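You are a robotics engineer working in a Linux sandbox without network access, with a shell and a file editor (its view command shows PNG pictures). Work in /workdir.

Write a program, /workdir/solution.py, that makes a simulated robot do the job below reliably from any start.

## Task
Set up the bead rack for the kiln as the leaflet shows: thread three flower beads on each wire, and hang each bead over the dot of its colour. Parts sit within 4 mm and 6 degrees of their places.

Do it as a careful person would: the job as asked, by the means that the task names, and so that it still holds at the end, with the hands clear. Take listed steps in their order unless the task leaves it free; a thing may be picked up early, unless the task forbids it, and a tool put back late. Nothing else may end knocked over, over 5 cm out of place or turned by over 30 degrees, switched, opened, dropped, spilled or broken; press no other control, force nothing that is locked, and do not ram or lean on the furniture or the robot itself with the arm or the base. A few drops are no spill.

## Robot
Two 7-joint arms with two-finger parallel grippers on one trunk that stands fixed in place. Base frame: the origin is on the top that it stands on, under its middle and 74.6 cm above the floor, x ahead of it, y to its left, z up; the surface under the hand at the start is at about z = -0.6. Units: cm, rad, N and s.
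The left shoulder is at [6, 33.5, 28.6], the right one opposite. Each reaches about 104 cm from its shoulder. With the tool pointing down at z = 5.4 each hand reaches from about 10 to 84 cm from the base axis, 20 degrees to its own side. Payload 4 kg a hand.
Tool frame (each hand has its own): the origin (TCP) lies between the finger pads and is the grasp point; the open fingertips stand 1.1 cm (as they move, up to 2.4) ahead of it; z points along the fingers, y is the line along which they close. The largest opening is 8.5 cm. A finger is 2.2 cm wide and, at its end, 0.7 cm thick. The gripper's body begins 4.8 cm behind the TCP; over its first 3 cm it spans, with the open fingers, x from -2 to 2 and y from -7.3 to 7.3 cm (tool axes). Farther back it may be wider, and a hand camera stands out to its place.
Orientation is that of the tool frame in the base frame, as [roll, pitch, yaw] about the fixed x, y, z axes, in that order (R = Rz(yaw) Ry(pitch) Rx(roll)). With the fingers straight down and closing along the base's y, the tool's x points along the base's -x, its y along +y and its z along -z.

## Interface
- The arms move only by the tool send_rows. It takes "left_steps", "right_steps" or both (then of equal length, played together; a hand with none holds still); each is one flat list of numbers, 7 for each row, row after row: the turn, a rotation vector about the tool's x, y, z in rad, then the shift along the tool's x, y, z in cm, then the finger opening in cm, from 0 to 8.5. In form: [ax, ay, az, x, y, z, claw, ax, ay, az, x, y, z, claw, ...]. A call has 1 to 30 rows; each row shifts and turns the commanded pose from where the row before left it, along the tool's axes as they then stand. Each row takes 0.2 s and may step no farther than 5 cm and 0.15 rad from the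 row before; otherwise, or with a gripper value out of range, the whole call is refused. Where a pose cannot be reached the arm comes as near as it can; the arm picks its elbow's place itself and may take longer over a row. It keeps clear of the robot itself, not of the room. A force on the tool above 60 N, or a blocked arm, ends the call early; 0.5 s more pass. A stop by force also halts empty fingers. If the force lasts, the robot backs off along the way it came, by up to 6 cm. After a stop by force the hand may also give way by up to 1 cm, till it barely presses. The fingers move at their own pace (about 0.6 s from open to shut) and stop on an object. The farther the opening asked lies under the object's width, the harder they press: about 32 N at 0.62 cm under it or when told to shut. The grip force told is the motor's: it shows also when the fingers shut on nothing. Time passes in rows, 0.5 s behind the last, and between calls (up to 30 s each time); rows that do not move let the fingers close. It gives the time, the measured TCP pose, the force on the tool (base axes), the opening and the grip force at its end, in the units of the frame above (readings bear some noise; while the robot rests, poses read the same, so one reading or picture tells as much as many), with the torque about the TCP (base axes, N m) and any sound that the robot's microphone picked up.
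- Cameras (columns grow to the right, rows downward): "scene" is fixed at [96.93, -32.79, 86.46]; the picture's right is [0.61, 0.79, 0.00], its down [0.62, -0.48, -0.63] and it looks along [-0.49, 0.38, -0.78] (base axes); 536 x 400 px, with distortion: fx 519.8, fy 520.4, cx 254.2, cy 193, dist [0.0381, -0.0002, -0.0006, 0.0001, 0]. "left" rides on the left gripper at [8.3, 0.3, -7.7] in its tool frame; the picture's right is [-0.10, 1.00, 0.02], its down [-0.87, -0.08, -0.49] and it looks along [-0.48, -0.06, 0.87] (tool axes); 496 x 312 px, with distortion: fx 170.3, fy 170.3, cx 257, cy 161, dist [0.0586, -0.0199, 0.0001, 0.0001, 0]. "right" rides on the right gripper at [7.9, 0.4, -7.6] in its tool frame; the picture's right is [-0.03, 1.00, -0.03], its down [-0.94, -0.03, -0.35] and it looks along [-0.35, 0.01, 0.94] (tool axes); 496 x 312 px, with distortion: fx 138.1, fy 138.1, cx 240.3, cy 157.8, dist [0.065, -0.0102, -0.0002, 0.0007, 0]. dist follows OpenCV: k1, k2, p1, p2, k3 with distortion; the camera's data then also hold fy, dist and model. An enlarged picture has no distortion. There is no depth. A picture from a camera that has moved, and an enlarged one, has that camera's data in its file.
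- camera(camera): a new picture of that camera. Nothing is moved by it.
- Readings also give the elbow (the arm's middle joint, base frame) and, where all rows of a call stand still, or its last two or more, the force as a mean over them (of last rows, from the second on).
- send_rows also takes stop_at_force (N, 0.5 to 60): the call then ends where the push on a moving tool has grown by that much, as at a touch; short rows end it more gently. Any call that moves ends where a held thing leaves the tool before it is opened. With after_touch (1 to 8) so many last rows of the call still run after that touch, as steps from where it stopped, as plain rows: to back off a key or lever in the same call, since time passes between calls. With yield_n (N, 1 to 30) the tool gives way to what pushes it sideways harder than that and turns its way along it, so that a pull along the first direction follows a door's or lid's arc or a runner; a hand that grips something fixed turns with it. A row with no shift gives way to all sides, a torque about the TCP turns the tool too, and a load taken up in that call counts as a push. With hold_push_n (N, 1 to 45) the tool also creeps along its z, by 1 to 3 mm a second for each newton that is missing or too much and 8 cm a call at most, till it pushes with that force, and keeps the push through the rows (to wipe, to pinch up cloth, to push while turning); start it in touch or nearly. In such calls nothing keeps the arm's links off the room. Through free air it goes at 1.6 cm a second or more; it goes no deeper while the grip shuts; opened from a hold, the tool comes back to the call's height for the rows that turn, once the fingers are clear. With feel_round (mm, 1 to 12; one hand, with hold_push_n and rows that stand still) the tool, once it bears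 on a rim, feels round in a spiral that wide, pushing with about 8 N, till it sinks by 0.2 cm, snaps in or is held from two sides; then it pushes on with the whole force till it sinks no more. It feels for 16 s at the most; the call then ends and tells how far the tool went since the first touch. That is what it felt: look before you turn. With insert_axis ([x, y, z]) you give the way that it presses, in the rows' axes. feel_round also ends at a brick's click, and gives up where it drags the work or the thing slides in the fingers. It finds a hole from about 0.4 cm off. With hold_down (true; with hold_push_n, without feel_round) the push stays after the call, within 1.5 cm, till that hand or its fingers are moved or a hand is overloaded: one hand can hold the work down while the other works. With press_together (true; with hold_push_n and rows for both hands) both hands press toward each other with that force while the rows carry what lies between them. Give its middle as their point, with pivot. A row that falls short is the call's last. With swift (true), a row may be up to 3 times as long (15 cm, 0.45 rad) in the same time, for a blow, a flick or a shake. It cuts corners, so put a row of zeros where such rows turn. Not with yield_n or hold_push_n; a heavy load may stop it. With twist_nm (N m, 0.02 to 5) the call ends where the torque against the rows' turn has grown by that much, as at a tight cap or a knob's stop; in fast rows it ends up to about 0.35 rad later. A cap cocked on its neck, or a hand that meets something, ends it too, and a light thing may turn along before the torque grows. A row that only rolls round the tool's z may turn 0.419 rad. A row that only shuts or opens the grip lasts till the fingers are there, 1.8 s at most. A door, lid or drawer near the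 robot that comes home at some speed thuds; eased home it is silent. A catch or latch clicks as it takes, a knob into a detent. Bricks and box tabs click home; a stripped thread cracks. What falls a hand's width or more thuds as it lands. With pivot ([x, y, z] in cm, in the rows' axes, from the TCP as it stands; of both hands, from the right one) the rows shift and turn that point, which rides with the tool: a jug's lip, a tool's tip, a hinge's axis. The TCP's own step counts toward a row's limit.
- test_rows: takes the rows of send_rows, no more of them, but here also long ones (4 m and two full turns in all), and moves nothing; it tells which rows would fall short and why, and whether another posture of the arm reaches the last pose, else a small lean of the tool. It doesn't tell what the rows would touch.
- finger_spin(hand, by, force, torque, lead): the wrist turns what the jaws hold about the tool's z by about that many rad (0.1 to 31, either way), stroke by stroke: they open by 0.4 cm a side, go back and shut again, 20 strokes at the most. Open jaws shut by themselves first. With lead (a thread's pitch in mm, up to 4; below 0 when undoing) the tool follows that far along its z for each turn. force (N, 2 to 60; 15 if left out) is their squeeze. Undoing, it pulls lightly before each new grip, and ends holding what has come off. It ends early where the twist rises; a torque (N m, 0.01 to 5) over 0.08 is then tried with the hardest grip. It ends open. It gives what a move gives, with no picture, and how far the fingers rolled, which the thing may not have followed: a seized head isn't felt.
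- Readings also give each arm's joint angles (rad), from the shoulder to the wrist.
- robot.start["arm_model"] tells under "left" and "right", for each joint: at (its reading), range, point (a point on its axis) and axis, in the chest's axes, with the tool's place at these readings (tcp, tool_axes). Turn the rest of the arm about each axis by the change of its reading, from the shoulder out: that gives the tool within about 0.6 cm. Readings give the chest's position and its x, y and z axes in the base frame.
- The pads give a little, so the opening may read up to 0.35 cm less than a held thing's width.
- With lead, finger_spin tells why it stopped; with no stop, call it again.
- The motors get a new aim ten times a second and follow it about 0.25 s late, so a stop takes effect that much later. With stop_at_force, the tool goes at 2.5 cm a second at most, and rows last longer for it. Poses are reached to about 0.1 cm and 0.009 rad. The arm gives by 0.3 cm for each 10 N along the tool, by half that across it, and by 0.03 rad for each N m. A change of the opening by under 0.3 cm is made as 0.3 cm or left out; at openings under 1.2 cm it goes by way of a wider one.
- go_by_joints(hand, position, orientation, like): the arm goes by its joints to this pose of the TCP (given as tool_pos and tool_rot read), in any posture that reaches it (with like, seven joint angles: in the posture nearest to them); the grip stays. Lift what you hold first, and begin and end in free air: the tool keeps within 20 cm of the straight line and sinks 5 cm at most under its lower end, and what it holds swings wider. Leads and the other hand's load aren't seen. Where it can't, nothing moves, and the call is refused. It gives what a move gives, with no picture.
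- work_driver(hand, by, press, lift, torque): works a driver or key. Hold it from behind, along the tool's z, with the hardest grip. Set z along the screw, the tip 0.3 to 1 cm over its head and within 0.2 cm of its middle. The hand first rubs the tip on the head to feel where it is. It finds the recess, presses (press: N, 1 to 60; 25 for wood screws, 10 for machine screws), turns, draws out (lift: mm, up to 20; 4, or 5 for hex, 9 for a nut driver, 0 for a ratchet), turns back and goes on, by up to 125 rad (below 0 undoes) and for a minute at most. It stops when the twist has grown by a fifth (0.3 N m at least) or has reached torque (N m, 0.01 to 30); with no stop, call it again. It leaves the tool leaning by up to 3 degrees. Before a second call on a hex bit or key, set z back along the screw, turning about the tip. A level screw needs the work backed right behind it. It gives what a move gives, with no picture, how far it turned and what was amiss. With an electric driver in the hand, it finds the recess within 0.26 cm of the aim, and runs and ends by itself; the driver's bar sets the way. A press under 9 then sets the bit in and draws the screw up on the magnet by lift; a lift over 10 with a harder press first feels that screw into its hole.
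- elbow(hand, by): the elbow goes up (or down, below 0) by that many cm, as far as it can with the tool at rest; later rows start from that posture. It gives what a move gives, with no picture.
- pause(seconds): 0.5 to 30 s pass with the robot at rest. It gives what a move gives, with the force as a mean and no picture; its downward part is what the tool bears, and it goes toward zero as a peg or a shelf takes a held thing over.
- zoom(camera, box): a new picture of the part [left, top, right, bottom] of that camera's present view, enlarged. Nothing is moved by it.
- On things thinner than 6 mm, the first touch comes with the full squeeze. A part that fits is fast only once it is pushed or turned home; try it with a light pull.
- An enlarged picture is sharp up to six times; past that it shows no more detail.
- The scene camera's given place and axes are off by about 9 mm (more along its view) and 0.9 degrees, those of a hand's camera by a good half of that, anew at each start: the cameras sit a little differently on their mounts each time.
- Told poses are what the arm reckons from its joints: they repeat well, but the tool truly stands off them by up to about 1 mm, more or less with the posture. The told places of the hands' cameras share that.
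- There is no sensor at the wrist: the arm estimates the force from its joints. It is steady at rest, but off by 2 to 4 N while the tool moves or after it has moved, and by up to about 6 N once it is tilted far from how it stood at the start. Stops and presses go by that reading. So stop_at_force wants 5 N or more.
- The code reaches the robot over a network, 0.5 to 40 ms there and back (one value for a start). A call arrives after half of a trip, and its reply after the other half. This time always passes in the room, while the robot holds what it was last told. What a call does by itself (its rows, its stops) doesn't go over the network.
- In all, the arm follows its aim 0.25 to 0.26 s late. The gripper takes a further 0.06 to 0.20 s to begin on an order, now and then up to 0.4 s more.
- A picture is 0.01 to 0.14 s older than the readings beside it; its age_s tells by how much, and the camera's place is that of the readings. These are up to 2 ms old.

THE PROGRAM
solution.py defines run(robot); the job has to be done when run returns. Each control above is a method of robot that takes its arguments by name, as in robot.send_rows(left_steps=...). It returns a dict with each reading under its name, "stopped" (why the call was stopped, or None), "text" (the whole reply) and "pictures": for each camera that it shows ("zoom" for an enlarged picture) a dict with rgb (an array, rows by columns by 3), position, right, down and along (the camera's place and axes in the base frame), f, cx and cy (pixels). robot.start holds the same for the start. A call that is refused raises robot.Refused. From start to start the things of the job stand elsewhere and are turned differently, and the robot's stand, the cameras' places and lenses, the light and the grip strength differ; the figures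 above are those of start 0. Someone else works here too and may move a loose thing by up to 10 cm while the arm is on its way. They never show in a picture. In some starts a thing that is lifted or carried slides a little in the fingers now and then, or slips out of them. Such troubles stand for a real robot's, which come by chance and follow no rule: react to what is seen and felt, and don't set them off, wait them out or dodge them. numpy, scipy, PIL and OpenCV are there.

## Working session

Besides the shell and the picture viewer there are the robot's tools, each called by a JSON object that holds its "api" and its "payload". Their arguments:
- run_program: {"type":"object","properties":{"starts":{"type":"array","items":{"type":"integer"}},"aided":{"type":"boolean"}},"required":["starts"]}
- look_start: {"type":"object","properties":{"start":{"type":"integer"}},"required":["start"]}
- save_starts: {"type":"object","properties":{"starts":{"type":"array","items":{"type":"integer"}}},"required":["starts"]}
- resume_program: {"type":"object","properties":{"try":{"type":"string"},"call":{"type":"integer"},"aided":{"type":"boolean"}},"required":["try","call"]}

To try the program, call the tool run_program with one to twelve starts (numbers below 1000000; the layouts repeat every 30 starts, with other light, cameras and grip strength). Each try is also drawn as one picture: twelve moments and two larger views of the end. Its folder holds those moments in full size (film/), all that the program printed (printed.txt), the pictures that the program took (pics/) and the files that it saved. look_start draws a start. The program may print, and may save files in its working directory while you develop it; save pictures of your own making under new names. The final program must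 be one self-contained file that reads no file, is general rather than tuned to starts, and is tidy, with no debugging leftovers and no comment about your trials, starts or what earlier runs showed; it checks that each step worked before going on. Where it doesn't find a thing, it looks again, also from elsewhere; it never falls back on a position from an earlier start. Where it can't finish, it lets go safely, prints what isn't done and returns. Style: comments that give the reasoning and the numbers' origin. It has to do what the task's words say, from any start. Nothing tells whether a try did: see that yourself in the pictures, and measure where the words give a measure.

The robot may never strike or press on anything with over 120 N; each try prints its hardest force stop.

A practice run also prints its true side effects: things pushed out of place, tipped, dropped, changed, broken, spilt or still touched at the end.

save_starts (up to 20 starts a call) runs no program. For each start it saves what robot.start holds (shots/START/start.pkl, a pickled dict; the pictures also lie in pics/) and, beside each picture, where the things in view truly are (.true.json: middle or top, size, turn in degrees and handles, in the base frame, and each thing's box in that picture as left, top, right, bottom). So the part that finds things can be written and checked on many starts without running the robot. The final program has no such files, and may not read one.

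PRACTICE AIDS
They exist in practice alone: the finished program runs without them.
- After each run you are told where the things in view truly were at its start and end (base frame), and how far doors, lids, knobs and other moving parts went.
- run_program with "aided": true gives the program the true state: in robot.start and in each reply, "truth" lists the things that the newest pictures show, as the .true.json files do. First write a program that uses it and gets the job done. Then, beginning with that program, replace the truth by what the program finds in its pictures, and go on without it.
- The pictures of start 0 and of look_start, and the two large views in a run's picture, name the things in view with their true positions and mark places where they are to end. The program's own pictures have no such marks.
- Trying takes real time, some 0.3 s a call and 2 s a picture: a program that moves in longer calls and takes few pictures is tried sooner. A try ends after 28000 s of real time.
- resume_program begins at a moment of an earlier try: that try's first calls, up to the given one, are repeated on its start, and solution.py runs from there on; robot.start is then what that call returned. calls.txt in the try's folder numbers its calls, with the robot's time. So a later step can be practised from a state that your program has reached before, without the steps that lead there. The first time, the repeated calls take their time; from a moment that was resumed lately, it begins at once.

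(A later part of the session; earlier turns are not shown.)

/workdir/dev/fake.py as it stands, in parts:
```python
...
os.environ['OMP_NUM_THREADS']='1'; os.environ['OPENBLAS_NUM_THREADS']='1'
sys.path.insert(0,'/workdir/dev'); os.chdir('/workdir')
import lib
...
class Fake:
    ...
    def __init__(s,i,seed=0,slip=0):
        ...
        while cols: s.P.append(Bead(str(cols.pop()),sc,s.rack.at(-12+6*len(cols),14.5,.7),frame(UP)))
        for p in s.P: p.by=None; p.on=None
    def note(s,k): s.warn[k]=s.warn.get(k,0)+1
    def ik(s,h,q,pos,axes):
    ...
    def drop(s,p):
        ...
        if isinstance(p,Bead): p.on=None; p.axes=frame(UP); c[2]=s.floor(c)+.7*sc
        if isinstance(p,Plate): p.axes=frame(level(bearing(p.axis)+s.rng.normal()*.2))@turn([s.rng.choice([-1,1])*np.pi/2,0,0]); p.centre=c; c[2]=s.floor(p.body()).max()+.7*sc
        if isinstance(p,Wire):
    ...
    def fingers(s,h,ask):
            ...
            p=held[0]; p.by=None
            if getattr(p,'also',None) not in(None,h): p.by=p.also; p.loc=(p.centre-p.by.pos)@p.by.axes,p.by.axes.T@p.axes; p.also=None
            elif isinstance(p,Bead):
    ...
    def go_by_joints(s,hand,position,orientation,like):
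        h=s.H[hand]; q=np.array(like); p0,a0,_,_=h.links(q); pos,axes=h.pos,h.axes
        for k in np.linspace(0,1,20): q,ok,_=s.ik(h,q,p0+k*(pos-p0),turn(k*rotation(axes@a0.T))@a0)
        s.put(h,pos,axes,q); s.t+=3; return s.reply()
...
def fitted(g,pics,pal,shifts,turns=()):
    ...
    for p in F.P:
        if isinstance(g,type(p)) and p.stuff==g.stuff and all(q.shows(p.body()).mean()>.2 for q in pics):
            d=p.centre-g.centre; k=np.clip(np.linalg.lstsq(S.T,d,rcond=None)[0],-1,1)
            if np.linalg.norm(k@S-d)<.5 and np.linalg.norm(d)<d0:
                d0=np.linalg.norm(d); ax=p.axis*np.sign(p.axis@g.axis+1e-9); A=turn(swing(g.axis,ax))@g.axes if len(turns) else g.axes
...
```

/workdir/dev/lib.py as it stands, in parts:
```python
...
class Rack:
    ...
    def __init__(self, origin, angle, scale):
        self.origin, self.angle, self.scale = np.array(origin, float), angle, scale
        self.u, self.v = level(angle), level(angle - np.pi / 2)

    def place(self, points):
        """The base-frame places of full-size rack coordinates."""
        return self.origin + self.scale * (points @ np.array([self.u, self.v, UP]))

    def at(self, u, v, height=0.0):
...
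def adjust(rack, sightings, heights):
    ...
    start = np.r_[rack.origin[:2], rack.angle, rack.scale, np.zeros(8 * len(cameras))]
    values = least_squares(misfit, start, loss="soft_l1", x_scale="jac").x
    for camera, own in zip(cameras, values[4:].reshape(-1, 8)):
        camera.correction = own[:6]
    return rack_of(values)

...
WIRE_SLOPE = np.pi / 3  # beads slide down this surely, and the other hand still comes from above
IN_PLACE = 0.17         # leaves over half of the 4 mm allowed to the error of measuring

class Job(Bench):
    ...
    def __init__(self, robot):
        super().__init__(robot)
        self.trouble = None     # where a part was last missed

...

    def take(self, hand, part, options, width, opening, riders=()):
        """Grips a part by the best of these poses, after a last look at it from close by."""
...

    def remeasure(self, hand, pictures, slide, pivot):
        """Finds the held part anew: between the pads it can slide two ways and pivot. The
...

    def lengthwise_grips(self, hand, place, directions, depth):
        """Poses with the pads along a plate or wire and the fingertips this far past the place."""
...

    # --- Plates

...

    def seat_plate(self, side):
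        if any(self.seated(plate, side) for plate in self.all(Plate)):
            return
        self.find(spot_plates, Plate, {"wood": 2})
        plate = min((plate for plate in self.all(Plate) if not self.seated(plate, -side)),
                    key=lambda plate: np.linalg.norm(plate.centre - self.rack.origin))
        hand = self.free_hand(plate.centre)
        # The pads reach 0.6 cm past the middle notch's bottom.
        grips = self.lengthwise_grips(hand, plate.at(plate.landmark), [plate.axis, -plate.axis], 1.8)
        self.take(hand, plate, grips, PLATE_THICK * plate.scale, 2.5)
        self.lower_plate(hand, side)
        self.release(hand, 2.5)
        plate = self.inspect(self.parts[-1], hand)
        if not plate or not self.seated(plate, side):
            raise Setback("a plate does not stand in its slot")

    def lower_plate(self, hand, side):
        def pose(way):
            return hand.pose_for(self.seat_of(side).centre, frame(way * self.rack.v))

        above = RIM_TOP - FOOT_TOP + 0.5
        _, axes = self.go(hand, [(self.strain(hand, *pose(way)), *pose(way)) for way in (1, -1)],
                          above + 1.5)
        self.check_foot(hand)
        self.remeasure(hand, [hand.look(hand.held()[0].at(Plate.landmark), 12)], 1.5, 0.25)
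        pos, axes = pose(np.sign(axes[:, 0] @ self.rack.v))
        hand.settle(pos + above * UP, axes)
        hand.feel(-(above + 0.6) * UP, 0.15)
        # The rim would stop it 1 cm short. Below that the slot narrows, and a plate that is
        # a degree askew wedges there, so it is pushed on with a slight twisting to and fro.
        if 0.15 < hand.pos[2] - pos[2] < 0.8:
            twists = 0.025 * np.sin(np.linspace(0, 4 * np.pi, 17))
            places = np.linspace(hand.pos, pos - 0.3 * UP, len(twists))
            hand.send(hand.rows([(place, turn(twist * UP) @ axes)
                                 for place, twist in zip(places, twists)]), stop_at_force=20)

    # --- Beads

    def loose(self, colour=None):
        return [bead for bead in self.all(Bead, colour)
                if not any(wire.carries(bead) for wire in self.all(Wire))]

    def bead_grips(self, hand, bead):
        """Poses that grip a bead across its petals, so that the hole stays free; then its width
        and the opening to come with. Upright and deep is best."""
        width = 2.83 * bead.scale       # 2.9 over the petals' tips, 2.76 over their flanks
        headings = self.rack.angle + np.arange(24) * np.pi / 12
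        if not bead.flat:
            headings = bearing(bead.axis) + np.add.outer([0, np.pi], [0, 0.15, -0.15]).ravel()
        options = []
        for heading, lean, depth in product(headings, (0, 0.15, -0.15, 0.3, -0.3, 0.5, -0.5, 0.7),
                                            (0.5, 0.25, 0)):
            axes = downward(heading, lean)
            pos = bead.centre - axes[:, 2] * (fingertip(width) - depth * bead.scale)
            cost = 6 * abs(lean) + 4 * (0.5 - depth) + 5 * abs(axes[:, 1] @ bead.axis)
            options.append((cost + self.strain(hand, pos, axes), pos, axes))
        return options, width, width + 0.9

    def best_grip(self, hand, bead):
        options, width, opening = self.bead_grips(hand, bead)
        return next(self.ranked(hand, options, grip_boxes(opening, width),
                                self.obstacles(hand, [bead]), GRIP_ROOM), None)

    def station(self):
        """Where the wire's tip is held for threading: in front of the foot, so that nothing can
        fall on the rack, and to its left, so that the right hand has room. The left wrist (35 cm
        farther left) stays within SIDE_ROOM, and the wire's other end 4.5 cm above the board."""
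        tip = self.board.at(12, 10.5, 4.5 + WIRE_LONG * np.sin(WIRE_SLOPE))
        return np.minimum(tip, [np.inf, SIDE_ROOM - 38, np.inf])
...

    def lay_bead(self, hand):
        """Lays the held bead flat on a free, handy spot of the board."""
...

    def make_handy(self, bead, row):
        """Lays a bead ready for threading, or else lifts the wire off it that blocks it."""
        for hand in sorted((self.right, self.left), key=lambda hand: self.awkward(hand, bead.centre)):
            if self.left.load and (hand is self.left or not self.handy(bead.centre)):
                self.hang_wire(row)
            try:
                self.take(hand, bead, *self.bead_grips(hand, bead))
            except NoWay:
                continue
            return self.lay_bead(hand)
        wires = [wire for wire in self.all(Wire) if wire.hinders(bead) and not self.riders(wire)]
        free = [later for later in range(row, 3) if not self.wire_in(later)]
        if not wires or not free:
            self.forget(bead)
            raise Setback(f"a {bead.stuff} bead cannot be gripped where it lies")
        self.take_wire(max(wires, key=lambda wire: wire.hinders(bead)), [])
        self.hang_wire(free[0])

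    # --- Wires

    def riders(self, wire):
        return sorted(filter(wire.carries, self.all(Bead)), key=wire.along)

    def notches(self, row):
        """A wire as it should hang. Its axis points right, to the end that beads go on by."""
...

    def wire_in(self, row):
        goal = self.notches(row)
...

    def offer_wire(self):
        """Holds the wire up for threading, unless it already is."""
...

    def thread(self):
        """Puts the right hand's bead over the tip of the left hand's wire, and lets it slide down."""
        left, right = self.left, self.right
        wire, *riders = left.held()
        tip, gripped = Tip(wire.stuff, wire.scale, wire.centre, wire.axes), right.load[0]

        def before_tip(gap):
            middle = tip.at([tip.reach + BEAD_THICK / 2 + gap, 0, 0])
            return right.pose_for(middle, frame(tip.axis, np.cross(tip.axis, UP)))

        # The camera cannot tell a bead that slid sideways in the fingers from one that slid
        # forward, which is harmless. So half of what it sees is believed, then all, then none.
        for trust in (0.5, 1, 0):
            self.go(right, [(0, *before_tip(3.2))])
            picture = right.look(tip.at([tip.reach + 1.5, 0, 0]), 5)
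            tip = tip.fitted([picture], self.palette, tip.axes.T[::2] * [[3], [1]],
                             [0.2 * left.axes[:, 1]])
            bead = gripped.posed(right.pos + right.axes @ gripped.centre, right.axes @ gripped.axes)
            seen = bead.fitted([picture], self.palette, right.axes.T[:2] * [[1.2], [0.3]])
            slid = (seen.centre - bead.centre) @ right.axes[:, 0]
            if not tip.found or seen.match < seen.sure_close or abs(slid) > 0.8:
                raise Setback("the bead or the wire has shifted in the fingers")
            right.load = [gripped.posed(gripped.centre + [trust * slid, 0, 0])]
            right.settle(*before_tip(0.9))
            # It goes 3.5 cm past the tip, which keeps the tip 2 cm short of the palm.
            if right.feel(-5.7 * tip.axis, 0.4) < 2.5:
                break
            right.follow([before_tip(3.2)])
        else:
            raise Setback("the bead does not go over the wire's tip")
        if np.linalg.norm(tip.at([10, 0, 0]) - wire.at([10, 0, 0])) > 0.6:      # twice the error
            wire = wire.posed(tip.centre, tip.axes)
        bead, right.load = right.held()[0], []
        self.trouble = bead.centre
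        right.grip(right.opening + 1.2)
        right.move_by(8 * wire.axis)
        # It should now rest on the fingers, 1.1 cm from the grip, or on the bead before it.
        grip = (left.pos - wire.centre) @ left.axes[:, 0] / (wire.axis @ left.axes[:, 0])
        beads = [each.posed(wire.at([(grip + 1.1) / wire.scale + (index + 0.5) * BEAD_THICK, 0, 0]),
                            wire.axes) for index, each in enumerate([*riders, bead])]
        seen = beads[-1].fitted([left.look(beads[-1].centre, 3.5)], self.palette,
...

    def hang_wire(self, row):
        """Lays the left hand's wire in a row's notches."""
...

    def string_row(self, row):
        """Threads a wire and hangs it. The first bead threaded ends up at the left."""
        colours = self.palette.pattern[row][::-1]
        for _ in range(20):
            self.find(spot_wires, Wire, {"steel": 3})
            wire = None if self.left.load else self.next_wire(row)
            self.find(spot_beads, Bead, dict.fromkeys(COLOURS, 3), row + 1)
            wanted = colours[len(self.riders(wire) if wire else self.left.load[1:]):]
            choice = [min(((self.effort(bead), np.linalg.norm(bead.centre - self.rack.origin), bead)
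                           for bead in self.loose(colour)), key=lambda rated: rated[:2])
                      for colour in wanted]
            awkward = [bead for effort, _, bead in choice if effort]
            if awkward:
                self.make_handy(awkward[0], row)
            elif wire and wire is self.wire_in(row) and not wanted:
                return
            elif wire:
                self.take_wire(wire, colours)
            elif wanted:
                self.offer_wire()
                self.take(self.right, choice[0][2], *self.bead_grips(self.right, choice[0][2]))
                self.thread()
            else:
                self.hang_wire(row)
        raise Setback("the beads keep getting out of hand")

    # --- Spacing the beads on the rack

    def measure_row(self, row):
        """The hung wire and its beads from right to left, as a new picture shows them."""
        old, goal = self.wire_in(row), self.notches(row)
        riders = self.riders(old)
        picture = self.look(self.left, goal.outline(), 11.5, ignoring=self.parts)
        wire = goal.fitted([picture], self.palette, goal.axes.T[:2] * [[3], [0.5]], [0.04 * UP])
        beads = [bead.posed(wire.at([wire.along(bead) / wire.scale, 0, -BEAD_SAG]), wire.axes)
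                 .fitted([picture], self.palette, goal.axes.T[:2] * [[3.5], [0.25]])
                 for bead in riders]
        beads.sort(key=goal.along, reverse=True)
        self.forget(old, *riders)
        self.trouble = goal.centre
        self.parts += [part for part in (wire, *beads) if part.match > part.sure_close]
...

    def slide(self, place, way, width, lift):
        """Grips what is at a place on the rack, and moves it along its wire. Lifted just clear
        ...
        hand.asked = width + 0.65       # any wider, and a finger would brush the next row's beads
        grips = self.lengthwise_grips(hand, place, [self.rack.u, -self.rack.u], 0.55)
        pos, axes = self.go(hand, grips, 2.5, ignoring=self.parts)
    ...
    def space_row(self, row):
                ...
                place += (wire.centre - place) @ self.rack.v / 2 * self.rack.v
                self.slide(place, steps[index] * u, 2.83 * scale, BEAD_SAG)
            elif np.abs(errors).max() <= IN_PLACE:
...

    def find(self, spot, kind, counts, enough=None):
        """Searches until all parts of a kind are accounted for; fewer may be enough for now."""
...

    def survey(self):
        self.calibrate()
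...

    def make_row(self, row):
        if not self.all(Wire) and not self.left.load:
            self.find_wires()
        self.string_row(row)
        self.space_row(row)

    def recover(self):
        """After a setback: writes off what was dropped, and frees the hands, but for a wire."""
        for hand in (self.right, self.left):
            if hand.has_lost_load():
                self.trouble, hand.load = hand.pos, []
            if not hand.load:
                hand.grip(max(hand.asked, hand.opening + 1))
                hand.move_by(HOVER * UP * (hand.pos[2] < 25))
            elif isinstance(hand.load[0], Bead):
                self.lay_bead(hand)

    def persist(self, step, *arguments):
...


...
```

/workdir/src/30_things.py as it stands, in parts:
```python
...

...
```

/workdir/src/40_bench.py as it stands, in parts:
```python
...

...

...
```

```bash
cd /workdir && cat > /tmp/e2.py <<'EOF'
import sys; sys.path.insert(0,'/workdir/dev')
from ed import sub
sub('30','''class Wire(Part):
''','''class ThreadedBead(Bead):
    """A bead on a level wire, seen from above. Its faces lie in shade, so the lit band of its rim
    tells its place three times better than its outline does."""

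    def probes(self, eyes, gap):
        near = unit(eyes * [0, 1, 1])
        flank = np.cross(self.AXIS, near)
        angles = np.tile(np.linspace(-0.9, 0.9, 10), 2)[:, None]
        face = np.repeat([[-1], [1]], 10, axis=0) * self.AXIS
        arcs = ((BEAD_RADIUS + BEAD_VALLEY) / 2 * (np.cos(angles) * near + np.sin(angles) * flank)
                + 0.67 * face)
        aside = flank * np.repeat([[-1], [1]], 4, axis=0)
        sides = 1.4 * aside + np.tile([-0.36, -0.12, 0.12, 0.36], 2)[:, None] * self.AXIS
        wide = max(gap, 0.15)       # either a petal or a valley may be at the side
        return (np.hstack([arcs - gap * face, sides - wide * aside]),
                np.hstack([arcs + gap * face, sides + wide * aside]), 1.0)


class Wire(Part):
''','''        guesses = [Bead(colour, self.scale, self.at([0, 0, -BEAD_SAG]), self.axes)
''','''        guesses = [ThreadedBead(colour, self.scale, self.at([0, 0, -BEAD_SAG]), self.axes)
''')
sub('40',('                if part.found:','                if part.match < 0.6'),'''                if part.found:
                    part = part.settled(self.floor(part.centre), pictures, self.palette)
                    self.note(part, *part.beads_on(pictures, self.palette))
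                    return part
''',('    def note(','    def sweeps'),'''    def note(self, *parts):
        self.forget(*(known for known in self.parts if any(map(known.coincides, parts))))
        self.parts += parts

''',
'''        self.parts = []         #''','''        self.first_sight = None     # the camera and picture that showed the foot first
        self.parts = []         #''',
'''                rack, _ = find_dots(camera.look(middle, 22), middle, 30, 0.15)
                if rack:
''','''                picture = camera.look(middle, 22)
                rack, _ = find_dots(picture, middle, 30, 0.15)
                if rack:
                    self.first_sight = self.first_sight or (camera, picture)
''',
('    def check_foot',None),'''        # The board is known by where the foot stood on it before anyone could move that.
        camera, picture = self.first_sight
        before, _ = find_dots(picture.correct(camera.correction), self.rack.top, 20, 0.15)
        if before and np.linalg.norm(before.origin - self.rack.origin) > 1.2:
            self.board = self.rack.moved(before.origin, before.angle)

    def check_foot(self, hand):
        """Follows the foot if it has been nudged or moved, going by those of its dots that show."""
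        top, dots = self.rack.top, self.rack.dots() @ [1, 1j, 0]
        seen = round_spots(hand.look(top, 8.5), top, 10, 0.06)[:, :2] @ [1, 1j]
        dot, spot = np.nonzero(np.abs(dots[:, None] - seen) < 1.5)
        for camera in (hand, self.scene) if len(dot) < 7 else ():
            rack, _ = find_dots(camera.look(top, 18), top, 20, 0.12)
            if rack and np.linalg.norm(rack.origin - self.rack.origin) > 1.2:
                self.move_rack(rack.origin, rack.angle)
                raise Setback("the foot has been moved")
        if len(dot) >= 3 and np.median(np.abs(dots[dot] - seen[spot])) > 0.12:
            before, after = dots[dot] - top @ [1, 1j, 0], seen[spot]
            angle = np.angle(np.vdot(before - before.mean(), after))
            middle = after.mean() - before.mean() * np.exp(1j * angle)
            self.move_rack([middle.real, middle.imag], self.rack.angle + angle)

    def move_rack(self, middle, angle):
        old, self.rack = self.rack, self.rack.moved(middle, angle)
        for part in self.parts:
            if np.all(np.abs(old.local(part.centre)[:2]) < FOOT_HALF):
                part.centre = self.rack.place(old.local(part.centre))
                part.axes = turn((angle - old.angle) * UP) @ part.axes
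''',
'''for own in hues]))

        # The board''','''for own in hues]))
        # The board''',
'''        top = self.rack.at(0, 0, FOOT_TOP)
        picture = camera.look(top, 8.5)
        return picture, find_dots(picture, top, 12, 0.05)[1]
''','''        picture = camera.look(self.rack.top, 8.5)
        return picture, find_dots(picture, self.rack.top, 12, 0.05)[1]
''','top = self.rack.at(0, 0, FOOT_TOP) + fingertip','top = self.rack.top + fingertip')
sub('20','''level(angle - np.pi / 2)
''','''level(angle - np.pi / 2)
        self.top = self.at(0, 0, FOOT_TOP)

    def moved(self, middle, angle):
        return Rack([*middle[:2], self.origin[2]], angle, self.scale)
''','''    values = least_squares(misfit, start, loss="soft_l1", x_scale="jac").x
''','''    values = least_squares(misfit, start, loss="soft_l1", x_scale="jac").x
    if np.percentile(np.abs(misfit(values)), 95) > 5:
        raise Setback("the foot did not stay in one place")
''')
sub('50',
('    def take(','    def remeasure'),'''    def take(self, hand, part, options, width, spare):
        """Grips a part by the best of these poses, after a last look at it from close by.
        The fingers come with this much to spare or, where there is no room for that, with less."""
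        def approach(opening):
            hand.asked = opening
            return self.go(hand, options, HOVER, hand_boxes(opening, width), [part])

        try:
            pos, axes = approach(width + spare)
        except NoWay:
            pos, axes = approach(width + 0.6)
        picture = hand.look(part.at(part.landmark), min(part.reach, 7) + 1.2)
        seen, riders = part.fitted([picture], self.palette, *part.play()), self.riders(part)
        self.trouble = part.centre
        self.forget(part, *riders)
        if seen.match < part.sure_close:
            raise Setback(f"a {part.name} is not where it was")
        spin = seen.axes @ part.axes.T
        pos, axes = seen.centre + spin @ (pos - part.centre), spin @ axes
        hand.settle(pos + (HOVER - 1) * overhead(axes), axes)
        # A bare wire is so low that the fingertips have to feel for the board.
        extra = 0.4 * (pos[2] - fingertip(width) < self.floor(pos) + 0.15 and axes[2, 2] < -0.999)
        if hand.feel(pos - hand.pos - extra * UP, 0.5) > 0.3 + extra:
            raise Setback(f"the fingers met something beside a {part.name}")
        if abs(hand.grip(0) - width) > 0.15 + 0.1 * width:
            raise Setback(f"the fingers did not close on a {part.name}")
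        hand.hold([seen, *sorted(riders, key=lambda bead: bead.centre @ axes[:, 0])])
        hand.load_width = hand.opening
        # The jaws have centred it and turned it square to them. Its axis is taken to point to
        # the camera's side, or for a bead upward.
        own = hand.load[0]
        axis = unit(own.axis * [1, 0, 1]) * np.sign(own.axis @ [1, 0, -1])
        hand.load[0] = own.posed(own.centre * [1, 0, 1], frame(axis, np.cross([0, 1, 0], axis)))

''',
('    def lengthwise_grips','    # --- Plates'),'''    def lengthwise_grips(self, hand, part, places, depths, width=0.0):
        """Poses with the pads along a part, at one of these places (counted towards the camera's
        side) and the fingertips one of these depths past its landmark. The first of each is best."""
        options = []
        for way, lean in product((part, part.reversed()), (0, 0.15, -0.15, 0.3, -0.3, 0.45, -0.45)):
            axes = way.axes * [1, -1, -1] @ turn([0, lean, 0])
            awkward = 5 * abs(lean) + self.strain(hand, part.centre, axes)
            for place, depth in product(places, depths):
                tips = way.at(place * way.AXIS + way.landmark) + depth * axes[:, 2]
                cost = awkward + 2 * abs(place - places[0]) + 5 * (1 - depth / depths[0])
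                options.append((cost, tips - fingertip(width) * axes[:, 2], axes))
        return options

    def free_places(self, hand):
        """Poses that hold the load level just above a free spot of the board, best a handy one."""
        part = hand.load[0]
        lean = np.arctan2(part.axis[2], part.axis[0])
        if isinstance(part, Bead):
            # Leaning farther would bring the cameras down to the board. A bead tips back on its
            # face from up to 65 degrees, so it does the rest by itself.
            lean = np.clip(wrap(lean + np.pi / 2 - 0.3, np.pi) + 0.3, -0.5, 0.75)
        body = np.vstack([block((-1.1, 1.1), 0, fingertip(hand.opening)),
                          *(each.body() for each in hand.load)])
        things, options = KDTree(self.obstacles(hand)[:, :2]), []
        for spot in self.board.place(block((-32, 37), (-5, 13), 0, step=3)):
            cost = 0.15 * np.linalg.norm(spot - self.board.at(-15, 10)) + 20 * (not self.handy(spot))
            for heading in np.arange(12) * np.pi / 6 if self.floor(spot) < spot[2] + 0.1 else ():
                axes = downward(self.board.angle + heading, lean)
                pos = np.r_[(spot - axes @ part.centre)[:2], spot[2] + 0.25 - (body @ axes[2]).min()]
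                room = things.query(pos[:2] + body[::3] @ axes[:2].T)[0].min()
                if room > 1:        # with 3.2 cm all round it can be gripped again from any side
                    options.append((cost + 4 * max(3.2 - room, 0) + self.strain(hand, pos, axes),
                                    pos, axes))
        return options

    def set_down(self, hand):
        pos, _ = self.go(hand, self.free_places(hand), 1.5, hand_boxes(hand.opening + 1.2, 0))
        hand.feel(pos - hand.pos)
        part = self.release(hand, hand.opening + 1.2)
        if not self.inspect(part, hand):
            raise Setback(f"a {part.name} did not stay where it was laid")

    def drag(self, part):
        """Draws a lying part that is too hemmed in for a grip 4 cm into the open, by shut fingers
        pressed on its top. The pads hold better than the board does."""
        hand = self.free_hand(part.centre)
        body, things = part.body(), KDTree(self.obstacles(hand, [part])[:, :2])

        def ease(way):
            gaps = [things.query((body + share * way)[:, :2])[0].min() for share in np.arange(1, 9) / 8]
            return np.prod(np.minimum(gaps, 3))

        way = max(4 * np.roll(circle(16), 2, axis=1), key=ease)
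        top = np.r_[part.centre[:2], body[:, 2].max() + fingertip(0)]
        hand.asked = 0
        self.go(hand, [(self.strain(hand, top, axes), top, axes)
                       for axes in map(downward, np.arange(12) * np.pi / 6)], 1.0, ignoring=[part])
        self.trouble = part.centre
        self.forget(part)
        hand.feel(part.centre + fingertip(0) * UP - hand.pos)
        hand.send(hand.rows(hand.path([(hand.pos + way, hand.axes)], 0.08)), hold_push_n=TOUCH_N)
        hand.move_by(HOVER * UP)
        raise Setback(f"a {part.name} had to be drawn into the open")

''',
('    def seat_plate','    def lower_plate'),'''    def seat_plate(self, side):
        if any(self.seated(plate, side) for plate in self.all(Plate)):
            return
        hand = next((hand for hand in (self.left, self.right) if hand.load), None)
        hand = hand or self.take_plate(side)
        if isinstance(hand.load[0], FallenPlate):
            hand = self.hand_over(hand)
        self.lower_plate(hand, side)
        plate = self.inspect(self.release(hand, 2.5), hand)
        if not plate or not self.seated(plate, side):
            raise Setback("a plate does not stand in its slot")

    def take_plate(self, side):
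        """Picks up the nearest plate that can be had, and gives the hand that has it."""
        self.search(spot_plates, {"wood": 2}, self.trouble)
        plates = sorted((plate for plate in self.all(Plate) if not self.seated(plate, -side)),
                        key=lambda plate: np.linalg.norm(plate.centre - self.rack.origin))
        for plate in plates:
            for hand in self.hands_for(plate.centre):
                with suppress(NoWay):
                    if isinstance(plate, FallenPlate):
                        self.take_by_edges(hand, plate)
                    else:
                        self.take_by_faces(hand, plate, (0, 2.5, -2.5))
                    return hand
        for plate in self.all(FallenPlate):
            self.drag(plate)
        self.forget(*plates)
        raise Setback("no plate is to be had")

    def take_by_faces(self, hand, plate, places):
        # At best the pads reach as far again past the notches' bottoms as those are deep.
        grips = self.lengthwise_grips(hand, plate, places, (2 * NOTCH_DEEP, 1.6, 0.55))
        self.take(hand, plate, grips, PLATE_THICK * plate.scale, 1.5)

    def take_by_edges(self, hand, plate):
        """Grips a fallen plate between two notches, if it can with those to the other hand's side."""
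        width = PLATE_HIGH * plate.scale
        grips = [(cost + 2 * (hand.side * axes[:, 0] @ plate.axis > 0), pos, axes)
                 for place in (2.5, -2.5) for cost, pos, axes in
                 self.lengthwise_grips(hand, plate, [place], (1.1, 0.6), width)]
        self.take(hand, plate, grips, width, 1.2)
        if hand.axes[:, 0] @ plate.axis < 0:
            hand.load = [hand.load[0].reversed()]

    def hand_over(self, giver):
        """A plate can go in its slot only when held by its faces. So it is shown to the other hand
        notches first, each hand leaning 45 degrees to its own side. Gives that other hand."""
        taker, options = self.other(giver), []
        for u, askew in product((-14, -7, 0, 7, 14), np.arange(-5, 6) * 0.2):
            toward = level(taker.side * np.pi / 2 + askew)
            pose = giver.pose_for(self.board.at(u, 12, 12), frame(np.cross(toward, UP), UP - toward))
            options.append((3 * abs(askew) + 0.3 * abs(pose[0][1]), *pose))
        self.go(giver, options, pace=0.6)
        plate = giver.held()[0]
        plate = Plate(plate.stuff, plate.scale, plate.centre, frame(plate.axis, plate.axes[:, 1]))
        self.take_by_faces(taker, plate, (-3.2, 3.2))
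        giver.load = []
        giver.grip(giver.opening + 1.2)
        giver.move_by(-7 * giver.axes[:, 2])
        return taker

''',
('    def bead_grips','    def station'),'''    def bead_grips(self, hand, bead):
        """Poses that grip a bead across its petals, so that the hole stays free. Upright and deep
        is best."""
        if any(wire.covers(bead) for wire in self.all(Wire)):
            return []
        headings = self.rack.angle + np.arange(24) * np.pi / 12
        if not bead.flat:
            headings = bearing(bead.axis) + np.add.outer([0, np.pi], [0, 0.15, -0.15]).ravel()
        options = []
        for heading, lean in product(headings, (0, 0.15, -0.15, 0.3, -0.3, 0.5, -0.5, 0.7)):
            axes = downward(heading, lean)
            cost = 6 * abs(lean) + 5 * abs(axes[:, 1] @ bead.axis) + self.strain(hand, bead.centre, axes)
            for depth in (0.5, 0.25, 0):
                pos = bead.centre - axes[:, 2] * (fingertip(BEAD_WIDE) - depth * bead.scale)
                options.append((cost + 4 * (0.5 - depth), pos, axes))
        return options

    def take_bead(self, hand, bead):
        self.take(hand, bead, self.bead_grips(hand, bead), BEAD_WIDE * bead.scale, BEAD_SPARE)

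    def best_grip(self, hand, bead):
        boxes = hand_boxes(BEAD_WIDE * bead.scale + BEAD_SPARE, BEAD_WIDE * bead.scale)
        return next(self.ranked(hand, self.bead_grips(hand, bead), boxes,
                                self.obstacles(hand, [bead]), GRIP_ROOM), None)

''',
('    def lay_bead','    # --- Wires'),'''    def make_handy(self, bead, row):
        """Lays a bead ready for threading, or else clears the way to it."""
        if self.left.load and not (self.handy(bead.centre) and self.best_grip(self.right, bead)):
            self.hang_wire(row)
        for hand in self.hands_for(bead.centre):
            try:
                self.take_bead(hand, bead)
            except NoWay:
                continue
            self.set_down(hand)
            return
        wires = [wire for wire in self.all(Wire) if wire.hinders(bead) and self.row_of(wire) is None]
        free = [later for later in range(row, 3) if not self.wire_in(later)]
        if self.left.load or not wires or not free:
            self.drag(bead)
        self.take_wire(max(wires, key=lambda wire: wire.hinders(bead)), row)
        self.hang_wire(free[0])

''',
('    def riders','    def notches'),'''    def riders(self, part):
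        return list(filter(part.carries, self.all(Bead))) if isinstance(part, Wire) else []

    def order(self, row):
        """A row's colours as they are threaded: the first bead ends up at the left."""
        return self.palette.pattern[row][::-1]

''',
('    def wire_in','    def offer_wire'),'''    def row_of(self, wire):
        """The row in whose notches a wire hangs, if any."""
        for row in range(3):
            goal = self.notches(row)
            if (np.all(np.abs((wire.centre - goal.centre) @ goal.axes) < [3.5, 0.6, 0.8])
                    and abs(wire.axis @ goal.axis) > np.cos(0.1)):
                return row
        return None

    def wire_in(self, row):
        return next((wire for wire in self.all(Wire) if self.row_of(wire) == row), None)

    def strung(self, row):
        beads = sorted(self.riders(self.wire_in(row)), key=self.notches(row).along)
        return [bead.stuff for bead in beads] == self.order(row)

    def next_wire(self, row):
        """The wire that was begun for this row, else the one that is most in the way of beads."""
        done = [self.wire_in(other) for other in range(3) if self.strung(other)]
        wires = [wire for wire in self.all(Wire) if wire not in done]
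        if not wires:
            raise Setback("a wire is nowhere to be seen")
        blocked = [bead for bead in self.loose()
                   if any(wire.hinders(bead) for wire in wires) and self.effort(bead) == 2]
        return max(wires, key=lambda wire: (self.row_of(wire) == row, len(self.riders(wire)),
                                            sum(map(wire.hinders, blocked)), wire.centre @ self.board.v))

    def threadable(self, load, row):
        """Whether a wire and its beads, given in tool axes, are held as threading needs it:
        square, well between the pads, behind its middle and behind beads in the right order."""
        wire, beads = load[0], sorted(load[1:], key=lambda bead: bead.centre[0])
        depth = fingertip(0) - wire.centre[2] + wire.centre[0] * wire.axis[2] / wire.axis[0]
        return (abs(wire.axis[2]) < 0.2 and depth > 0.25 and wire.centre[0] > WIRE_GRIP - 1.1
                and all(bead.centre[0] > 0 for bead in beads)
                and [bead.stuff for bead in beads] == self.order(row)[:len(beads)])

    def take_wire(self, wire, row):
        """Grips a wire, if possible fit for threading."""
        load = [wire, *self.riders(wire)]
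        places = [-WIRE_GRIP, *np.linspace(-5.7, 5.7, 20)]      # all lie between the plates
        grips = [(cost + 15 * (not self.threadable([each.seen_from(*pose) for each in load], row)), *pose)
                 for cost, *pose in self.lengthwise_grips(self.left, wire, places, (0.6, 0.35, 0.08))]
        self.take(self.left, wire, grips, 2 * WIRE_RADIUS * wire.scale, 1.15)
        if len(load) > 1 and self.threadable(self.left.load, row):
            self.offer_wire()       # this gathers the beads at the fingers
        elif len(load) > 1:
            self.shed_beads(1)
            self.shed_beads(-1)

    def shed_beads(self, end):
        """Lets the beads on one side of the left hand's fingers slide off the wire, gently: that
        end is dipped to the board, where they stop, and then drawn out of them."""
        left = self.left
        wire, *beads = left.load
        staying = [bead for bead in beads if end * bead.centre[0] < 0]
        if staying == beads:
            return

        def dipped(pos, axes, slope=0.8):
            point, tilted = wire.at([end * wire.reach, 0, 0]), axes @ turn([0, -end * slope, 0])
            return np.r_[(pos + axes @ point)[:2], self.board.origin[2] + 1.1] - tilted @ point, tilted

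        boxes, points = hand_boxes(left.opening, 0), self.obstacles(left)
        pos, axes = self.go(left, [(cost, *pose) for cost, *pose in self.free_places(left)
                                   if left.reaches(*dipped(*pose))
                                   and self.clearance(boxes, *dipped(*pose), points) > 1])
        left.follow([dipped(pos, axes, slope) for slope in np.linspace(0.2, 0.8, 13)], 0.3)
        self.trouble = left.held()[0].at([end * wire.reach, 0, 0])
        left.load = [wire, *staying]
        left.move_by(3 * UP - 8 * end * axes @ wire.axis, 0.1)

''',
('    def thread(','    def hang_wire'),'''    def thread(self):
        """Puts the right hand's bead over the tip of the left hand's wire, and lets it slide down."""
        left, right = self.left, self.right
        wire, *riders = left.held()
        tip, gripped = Tip(wire.stuff, wire.scale, wire.centre, wire.axes), right.load[0]

        def before_tip(gap):
            middle = tip.at([tip.reach + BEAD_THICK / 2 + gap, 0, 0])
            return right.pose_for(middle, frame(tip.axis, np.cross(tip.axis, UP)))

        # The camera cannot tell a bead that slid sideways in the fingers from one that slid
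        # forward, which is harmless. So half of what it sees is believed, then all, then none.
        for trust in (0.5, 1, 0):
            self.go(right, [(0, *before_tip(3.2))])
            picture = right.look(tip.at([tip.reach + 1.5, 0, 0]), 5)
            tip = tip.fitted([picture], self.palette, tip.axes.T[::2] * [[3], [1]],
                             [0.2 * left.axes[:, 1]])
            bead = gripped.posed(right.pos + right.axes @ gripped.centre, right.axes @ gripped.axes)
            seen = bead.fitted([picture], self.palette, right.axes.T[:2] * [[1.2], [0.3]])
            slid = (seen.centre - bead.centre) @ right.axes[:, 0]
            if not tip.found or seen.match < seen.sure_close or abs(slid) > 0.8:
                raise Setback("the bead or the wire has shifted in the fingers")
            right.load = [gripped.posed(gripped.centre + [trust * slid, 0, 0])]
            right.settle(*before_tip(0.9))
            # It goes 3.5 cm past the tip, which keeps the tip 2 cm short of the palm.
            if right.feel(-5.7 * tip.axis, 0.4) < 2.5 and not left.has_lost_load():
                break
            right.follow([before_tip(3.2)])
        else:
            raise Setback("the bead does not go over the wire's tip")
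        if np.linalg.norm(tip.at([10, 0, 0]) - wire.at([10, 0, 0])) > 0.6:      # twice the error
            left.hold([wire.posed(tip.centre, tip.axes), *riders])
        right.load = []
        right.grip(right.opening + 1.2)
        right.move_by(8 * tip.axis)
        self.expect_bead(gripped.stuff)

    def expect_bead(self, colour):
        """Checks that a new bead has come down the offered wire. It should rest on the fingers,
        1.1 cm from the grip, or on the bead before it."""
        left = self.left
        wire, *riders = left.held()
        first = (1.1 - left.load[0].centre[0] / left.load[0].axis[0]) / wire.scale + BEAD_THICK / 2
        beads = [Bead(stuff, wire.scale, wire.at([first + index * BEAD_THICK, 0, 0]), wire.axes)
                 for index, stuff in enumerate([*(bead.stuff for bead in riders), colour])]
        seen = beads[-1].fitted([left.look(beads[-1].centre, 3.5)], self.palette,
                                wire.axes.T * [[1.5], [0.5], [0.5]], [0.3 * wire.axes[:, 1]])
        if not seen.found:
            self.trouble = wire.at([wire.reach, 0, 0])
            raise Setback("the bead is not on the wire")
        left.hold([wire, *beads])

''',
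('    def string_row','    def slide'),'''    def string_row(self, row):
        """Threads a wire and hangs it. Each round does what is next as things then stand."""
        left = self.left
        for _ in range(24):
            if self.strung(row):
                return
            if left.load and not self.threadable(left.load, row):
                self.hang_wire(row)     # on the rack it can be gripped properly
            wire = None if left.load else self.next_wire(row)
            done = [bead.stuff for bead in self.riders(wire) + left.load[1:]]
            wanted = [colour for colour in self.order(row) if colour not in done]
            if not all(map(self.loose, wanted)):
                if left.load:
                    self.hang_wire(row)     # to search with both hands
                raise Setback("a bead is missing")
            choice = [min(((self.effort(bead), np.linalg.norm(bead.centre - self.rack.origin), bead)
                           for bead in self.loose(colour)), key=lambda rated: rated[:2])
                      for colour in wanted]
            awkward = [bead for effort, _, bead in choice if effort]
            if awkward:
                self.make_handy(awkward[0], row)
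            elif wire:
                self.take_wire(wire, row)
            elif wanted:
                self.offer_wire()
                self.take_bead(self.right, choice[0][2])
                self.thread()
            else:
                self.hang_wire(row)
        raise Setback("the beads keep getting out of hand")

    # --- Spacing the beads on the rack

    def measure_row(self, row):
        """The hung wire and its beads from right to left, as a new picture shows them."""
        goal, pictures = self.notches(row), []
        self.trouble = goal.centre
        for _ in range(3):
            pictures.append(self.look(self.left, goal.outline(), 11.5, pictures, self.parts))
            wire = goal.fitted(pictures[-1:], self.palette, goal.axes.T[:2] * [[3], [0.5]], [0.04 * UP])
            beads = sorted(wire.beads_on(pictures[-1:], self.palette), key=goal.along, reverse=True)
            self.forget(self.wire_in(row), *self.riders(self.wire_in(row)))
            if wire.found:
                self.note(wire, *beads)
            if self.strung(row):
                return wire, beads
        raise Setback("a wire does not hang with its three beads")

''',
'self.lengthwise_grips(hand, place, [self.rack.u, -self.rack.u], 0.55)','self.lengthwise_grips(hand, self.notches(0).posed(place), [0], [0.55])',
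'2.83 * scale, BEAD_SAG','BEAD_WIDE * scale, BEAD_SAG',
'IN_PLACE = ','''BEAD_WIDE = 2.83        # 2.9 over the petals' tips, 2.76 over their flanks
BEAD_SPARE = 0.9        # of opening: four times what a bead's measured place errs by on each side
IN_PLACE = ''',
('    def find(','    def survey'),'',
('    def make_row',None),'''    def make_row(self, row):
        if not self.all(Wire) and not self.left.load:
            self.find_wires()
        if not self.strung(row):
            self.search(spot_wires, {"steel": 3}, self.trouble)
            self.search(spot_beads, dict.fromkeys(COLOURS, 3), self.trouble)
            self.string_row(row)
        self.space_row(row)

    def recover(self):
        """After a setback: writes off what was dropped, draws empty hands clear, and lays down
        a bead. A plate or wire stays in the hand, and its step goes on from there."""
        lost = []
        for hand in (self.right, self.left):
            if hand.has_lost_load():
                self.trouble, lost, hand.load = hand.pos, hand.load, []
        for hand in (self.right, self.left):
            if not hand.load and hand.pos[2] < 28:
                if hand.asked < hand.opening - 0.2:
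                    hand.grip(hand.opening + 1)
                hand.move_by(-HOVER * hand.axes[:, 2])
            elif hand.load and isinstance(hand.load[0], Bead):
                self.set_down(hand)
        if lost and isinstance(lost[0], Bead) and self.left.load:
            self.expect_bead(lost[0].stuff)     # it may have been over the tip already

    def persist(self, step, *arguments):
        """Does a step, taking it up again after setbacks. Tells whether it got done."""
        for _ in range(8):
            try:
                step(*arguments)
                return True
            except self.mishaps as setback:
                print(f"Setback: {setback}.")
                with suppress(*self.mishaps):
                    self.recover()
        return False

    def withdraw(self):
        for hand in (self.right, self.left):
            if hand.load:
                self.set_down(hand)
            self.park(hand)


def run(robot):
    job = Job(robot)
    rows = list(enumerate(("near", "middle", "far")))
    steps = [("finding the rack", job.survey),
             ("the left plate", job.seat_plate, 1), ("the right plate", job.seat_plate, -1),
             *((f"the {name} wire", job.make_row, row) for row, name in rows),
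             *((f"the last check of the {name} wire", job.make_row, row) for row, name in rows[:2])]
    while steps and job.persist(*steps[0][1:]):
        steps.pop(0)
    if job.rack and not job.persist(job.withdraw):
        steps.append(("clearing the hands",))
    print("Not done: " + ", ".join(step[0] for step in steps) if steps else "The rack is set up.")
''',
'''        self.trouble = None ''','''        self.mishaps = (Setback, robot.Refused)
        self.trouble = None ''')
sub('40',('    def awkward','    def inspect'),'''    def hands_for(self, place):
        """The empty hands, first that which is better placed: 45 cm from the shoulder is best."""
        return sorted((hand for hand in (self.left, self.right) if not hand.load),
                      key=lambda hand: abs(np.linalg.norm((place - hand.shoulder)[:2]) - 45))

    def free_hand(self, place):
        if self.left.load and self.right.load:
            raise Setback("no hand is free")
        return self.hands_for(place)[0]

''')
EOF
python3 /tmp/e2.py && python3 - <<'EOF'
import re
s=open('/workdir/dev/fake.py').read()
s=s.replace("p.axes=frame(level(bearing(p.axis)+s.rng.normal()*.2))@turn([s.rng.choice([-1,1])*np.pi/2,0,0]); p.centre=c;","p.__class__=FallenPlate; p.axes=frame(level(bearing(p.axis)+s.rng.normal()*.3+s.rng.choice([0,np.pi]))); p.centre=c;")
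s=s.replace("p.by=p.also; p.loc","p.by=p.also; p.axes=frame(p.axis,p.axes[:,1]); p.__class__=Plate; p.loc")
s=s.replace("""        if isinstance(g,type(p)) and p.stuff""","""        if type(p) is FallenPlate and p.by and type(g) is Plate: p=Plate('wood',p.scale,p.centre,frame(p.axis,p.axes[:,1]))
        if (type(g) is type(p) or not isinstance(g,Plate)) and p.stuff""")
s=s.replace("if np.linalg.norm(k@S-d)<.5 and","if np.linalg.norm(k@S-d)<.5 and (type(g) is not ThreadedBead or p.on) and")
s=s.replace("""        for p in s.P:
            if p.on and not p.by: p.centre""","""        for w in s.P:
            if isinstance(w,Wire) and w.by is h and abs(w.axis[2])>.6:
                sg=np.sign(w.axis[2]); g=(pos-w.centre)@w.axis; k=0
                for p in sorted([b for b in s.P if b.on is w],key=lambda b:sg*b.x):
                    if sg*(p.x-g)>0: p.x=g+sg*(1.1+(k+.5)*1.4*p.scale); k+=1
                    else:
                        e=w.at([-sg*10,0,0]); s.note('shed h%.0f'%(e[2]-s.floor(e))); p.on=None; p.axes=frame(UP); p.centre=e+sg*unit(w.axis*[1,1,0])*3.0*sum(b.on is w for b in s.P); p.centre[2]=s.floor(p.centre)+.7*p.scale
        for p in s.P:
            if p.on and not p.by: p.centre""")
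s=s.replace("pos,axes=h.pos,h.axes\n        for k in np.linspace","pos,axes=np.array(position),Rotation.from_euler('xyz',orientation).as_matrix()\n        for k in np.linspace")
open('/workdir/dev/fake.py','w').write(s)
EOF
python3 dev/build.py lib && timeout 550 python3 dev/fake.py 3 10 15 16 18 20 27 4
```

```text
3 t=531 cpu=12 near=3.0 OK 
10 t=579 cpu=13 near=4.4 OK 
15 t=599 cpu=13 near=4.4 OK 
16 t=424 cpu=15 near=3.1 the left hand finds no way to where it is@string_row>make_handy>drag>go 
18 t=559 cpu=13 near=4.4 OK 
20 t=496 cpu=10 near=2.8 OK 
27 t=516 cpu=10 near=4.4 OK 
4 t=527 cpu=11 near=3.2 OK 
```

```bash
cd /workdir && python3 dev/why.py 16 take_bead | cut -c1-250; python3 - <<'EOF'
import sys; sys.path.insert(0,'dev')
from fake import *
F=Fake(16); print(F.rack.origin,F.rack.angle)
for p in F.P: print(p.name,p.centre,F.rack.local(p.centre),p.axis)
EOF
```

```text
persist>make_row>string_row>make_handy>take_bead>take>approach>go left [43.98 39.99 31.  ] [-0.21  0.2  -0.03  1.63  0.01  1.32  0.18] options 144 reach 69 clear 12 first (array([27.8 , 42.9 ,  2.26]), array([42.85, 17.61,  2.13]))
   [27.3  43.63  2.03] z [ 0.27 -0.4  -0.88] hd -1.0 gap 0.2 box 0 [42. 16.  0.] qmax [1.17 0.72 0.14 2.46 1.09 1.32 3.05] False False
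      rehearse,test [[0, 0], [0, 0], [0, 0]]
   [27.12 43.89  1.82] z [ 0.36 -0.53 -0.76] hd -1.0 gap 0.3 box 0 [42. 16.  0.] qmax [1.32 0.84 0.14 2.38 0.94 1.32 3.05] False False
      rehearse,test [[0, 0], [0, 0], [0, 0]]
   [27.3  43.63  2.03] z [ 0.27 -0.4  -0.88] hd 2.2 gap 0.2 box 3 [42. 16.  0.] qmax [0.9  0.71 0.41 2.47 1.24 1.32 0.47] True False
      rehearse,test [[0, 0], [0, 0], [0, 0]]
   [27.23 43.73  2.24] z [ 0.27 -0.4  -0.88] hd 2.2 gap 0.4 box 3 [42. 16.  0.] qmax [0.89 0.7  0.42 2.47 1.22 1.32 0.47] True False
      rehearse,test [[0, 0], [0, 0], [0, 0]]
16 t=424 cpu=11 near=3.1  
[43.6  1.   0.2] 2.321287905152458
plate [ 53.3 -10.9   3.4] [-15.85  -1.06   3.31] [0.89 0.45 0.  ]
plate [ 57.4 -19.1   3.4] [-24.94  -3.74   3.31] [0.59 0.81 0.  ]
wire [20.1 14.8  1.9] [27.02 -8.04  1.76] [ 0.68 -0.73  0.  ]
bead [63.1  3.4  0.9] [-11.94  16.45   0.72] [0. 0. 1.]
bead [ 67.8 -27.5   0.9] [-38.64  -1.8    0.72] [0. 0. 1.]
bead [ 61.  -33.6   0.9] [-38.45 -11.25   0.72] [0. 0. 1.]
wire [22.9 17.4  1.9] [27.01 -4.09  1.76] [ 0.68 -0.73  0.  ]
bead [27.8 42.9  0.4] [42.85 17.61  0.21] [-0.43  0.46  0.78]
bead [27.2 23.4  0.9] [28.52  3.4   0.72] [0. 0. 1.]
bead [22.9  6.8  0.9] [ 18.99 -11.57   0.72] [0. 0. 1.]
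wire [25.8 20.1  1.9] [27.01  0.01  1.76] [ 0.68 -0.73  0.  ]
bead [ 63.8 -38.6  -0.3] [-44.21 -12.66  -0.52] [0. 0. 1.]
bead [ 70.9 -22.7   0.9] [-37.19   3.93   0.72] [0. 0. 1.]
bead [58.6 10.9  0.4] [-3.09 18.33  0.21] [0.46 0.43 0.78]
```

```bash
cd /workdir && python3 - <<'EOF'
import sys; sys.path.insert(0,'/workdir/dev')
from ed import sub
sub('15','np.maximum(self.side * points[:, 1] + 1, SIDE_ROOM)','np.maximum(self.side * points[:, 1] + 1, np.repeat([ELBOW_ROOM, WRIST_ROOM], [4, 3]))','> SIDE_ROOM - 6','> ELBOW_ROOM - 6')
sub('10',('SIDE_ROOM = 51','UP = '),'''# The bench may end at a wall 62 cm aside. The arm is 5 cm thick, and the elbow's place less sure.
ELBOW_ROOM, WRIST_ROOM = 51, 55.5
''')
sub('50','stays within SIDE_ROOM','stays within its room','SIDE_ROOM - 38','ELBOW_ROOM - 38')
EOF
python3 dev/build.py lib; python3 dev/why.py 16 take_bead | cut -c1-250; timeout 500 python3 dev/fake.py -p 0.012 -n 14 0 1 4 9 11 12 | cut -c1-900
```

```text
persist>make_row>string_row>make_handy>take_bead>take>approach>go left [43.98 39.99 31.  ] [ 0.28  0.21  0.58  1.64 -0.12  1.32  0.32] options 144 reach 69 clear 12 first (array([27.8 , 42.9 ,  2.26]), array([42.85, 17.61,  2.13]))
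   [27.3  43.63  2.03] z [ 0.27 -0.4  -0.88] hd -1.0 gap 0.2 box 0 [42. 16.  0.] qmax [0.87 0.71 0.67 2.48 1.25 1.32 3.05] False False
      rehearse,test [[0, 0], [0, 0], [0, 0]]
   [27.12 43.89  1.82] z [ 0.36 -0.53 -0.76] hd -1.0 gap 0.3 box 0 [42. 16.  0.] qmax [1.17 0.83 0.69 2.39 1.05 1.32 3.05] False False
      rehearse,test [[0, 0], [0, 0], [0, 0]]
   [27.3  43.63  2.03] z [ 0.27 -0.4  -0.88] hd 2.2 gap 0.2 box 3 [42. 16.  0.] qmax [0.55 0.82 0.97 2.49 1.31 1.32 0.32] True False
      rehearse,test [[0, 0], [0, 0], [0, 0]]
   [27.23 43.73  2.24] z [ 0.27 -0.4  -0.88] hd 2.2 gap 0.4 box 3 [42. 16.  0.] qmax [0.55 0.81 0.97 2.49 1.3  1.32 0.32] True False
      rehearse,test [[0, 0], [0, 0], [0, 0]]
16 t=420 cpu=11 near=3.1  
0 t=172 cpu=3 near=10.1 a part slipped out of the right hand.@lower_plate>go>follow>send | a plate had to be drawn into the open.@take_plate>drag | Not done: the right plate, the near wire, the middle wire, the far wire, the last check of the near wire, the last check of the middle wire {'slip plate': 1, 'hit plate seat_plate>take_plate>drag>feel': 8}
1 t=458 cpu=14 near=3.2 a part slipped out of the left hand.@string_row>offer_wire>go>follow>send | a part slipped out of the right hand.@string_row>thread>go>follow>send | the right hand finds no way to where it i@string_row>make_handy>drag>go | Not done: the far wire, the last check of the near wire, the last check of the middle wire {'slip wire': 1, 'slip bead': 2}
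4 t=573 cpu=16 near=(2.0, 'make_handy>hang_wire>go>park', 502) a part slipped out of the right hand.@string_row>thread>feel>send | a part slipped out of the right hand.@string_row>thread>go>follow>send | a part slipped out of the left hand.@string_row>offer_wire>go>follow>send | a part slipped out of the left hand.@string_row>hang_wire>go>follow>send | a part slipped out of the left hand.@string_row>take_wire>offer_wire>go>follow>send | Not done: the middle wire, the far wire, the last check of the near wire, the last check of the middle wire {'slip bead': 6, 'slip wire': 3}
9 t=442 cpu=14 near=(0.4, 'seat_plate>hand_over>take_by_faces>take>feel', 45) a part slipped out of the right hand.@lower_plate>go>follow>send | a part slipped out of the left hand.@string_row>make_handy>set_down>go>follow>send | a part slipped out of the right hand.@string_row>thread>feel>send | the left hand finds no way to where it is@string_row>make_handy>drag>go | Not done: the far wire, the last check of the near wire, the last check of the middle wire {'slip plate': 2, 'slip bead': 2}
11 t=364 cpu=17 near=3.7 a part slipped out of the right hand.@string_row>thread>feel>send | a part slipped out of the left hand.@string_row>make_handy>hang_wire>feel>send | the left hand finds no way to where it is@string_row>take_wire>take>approach>go | Not done: the middle wire, the far wire, the last check of the near wire, the last check of the middle wire {'slip bead': 2, 'hit wire recover>move_by': 1, 'hit wire search>inspect>look>go': 2, 'slip wire': 1}
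12 t=90 cpu=2 near=(2.2, 'seat_plate>hand_over>grip', 46) a part slipped out of the right hand.@lower_plate>go>follow>send | the right hand finds no way to where it i@lower_plate>go | Not done: the right plate, the near wire, the middle wire, the far wire, the last check of the near wire, the last check of the middle wire {'slip plate': 1}
```

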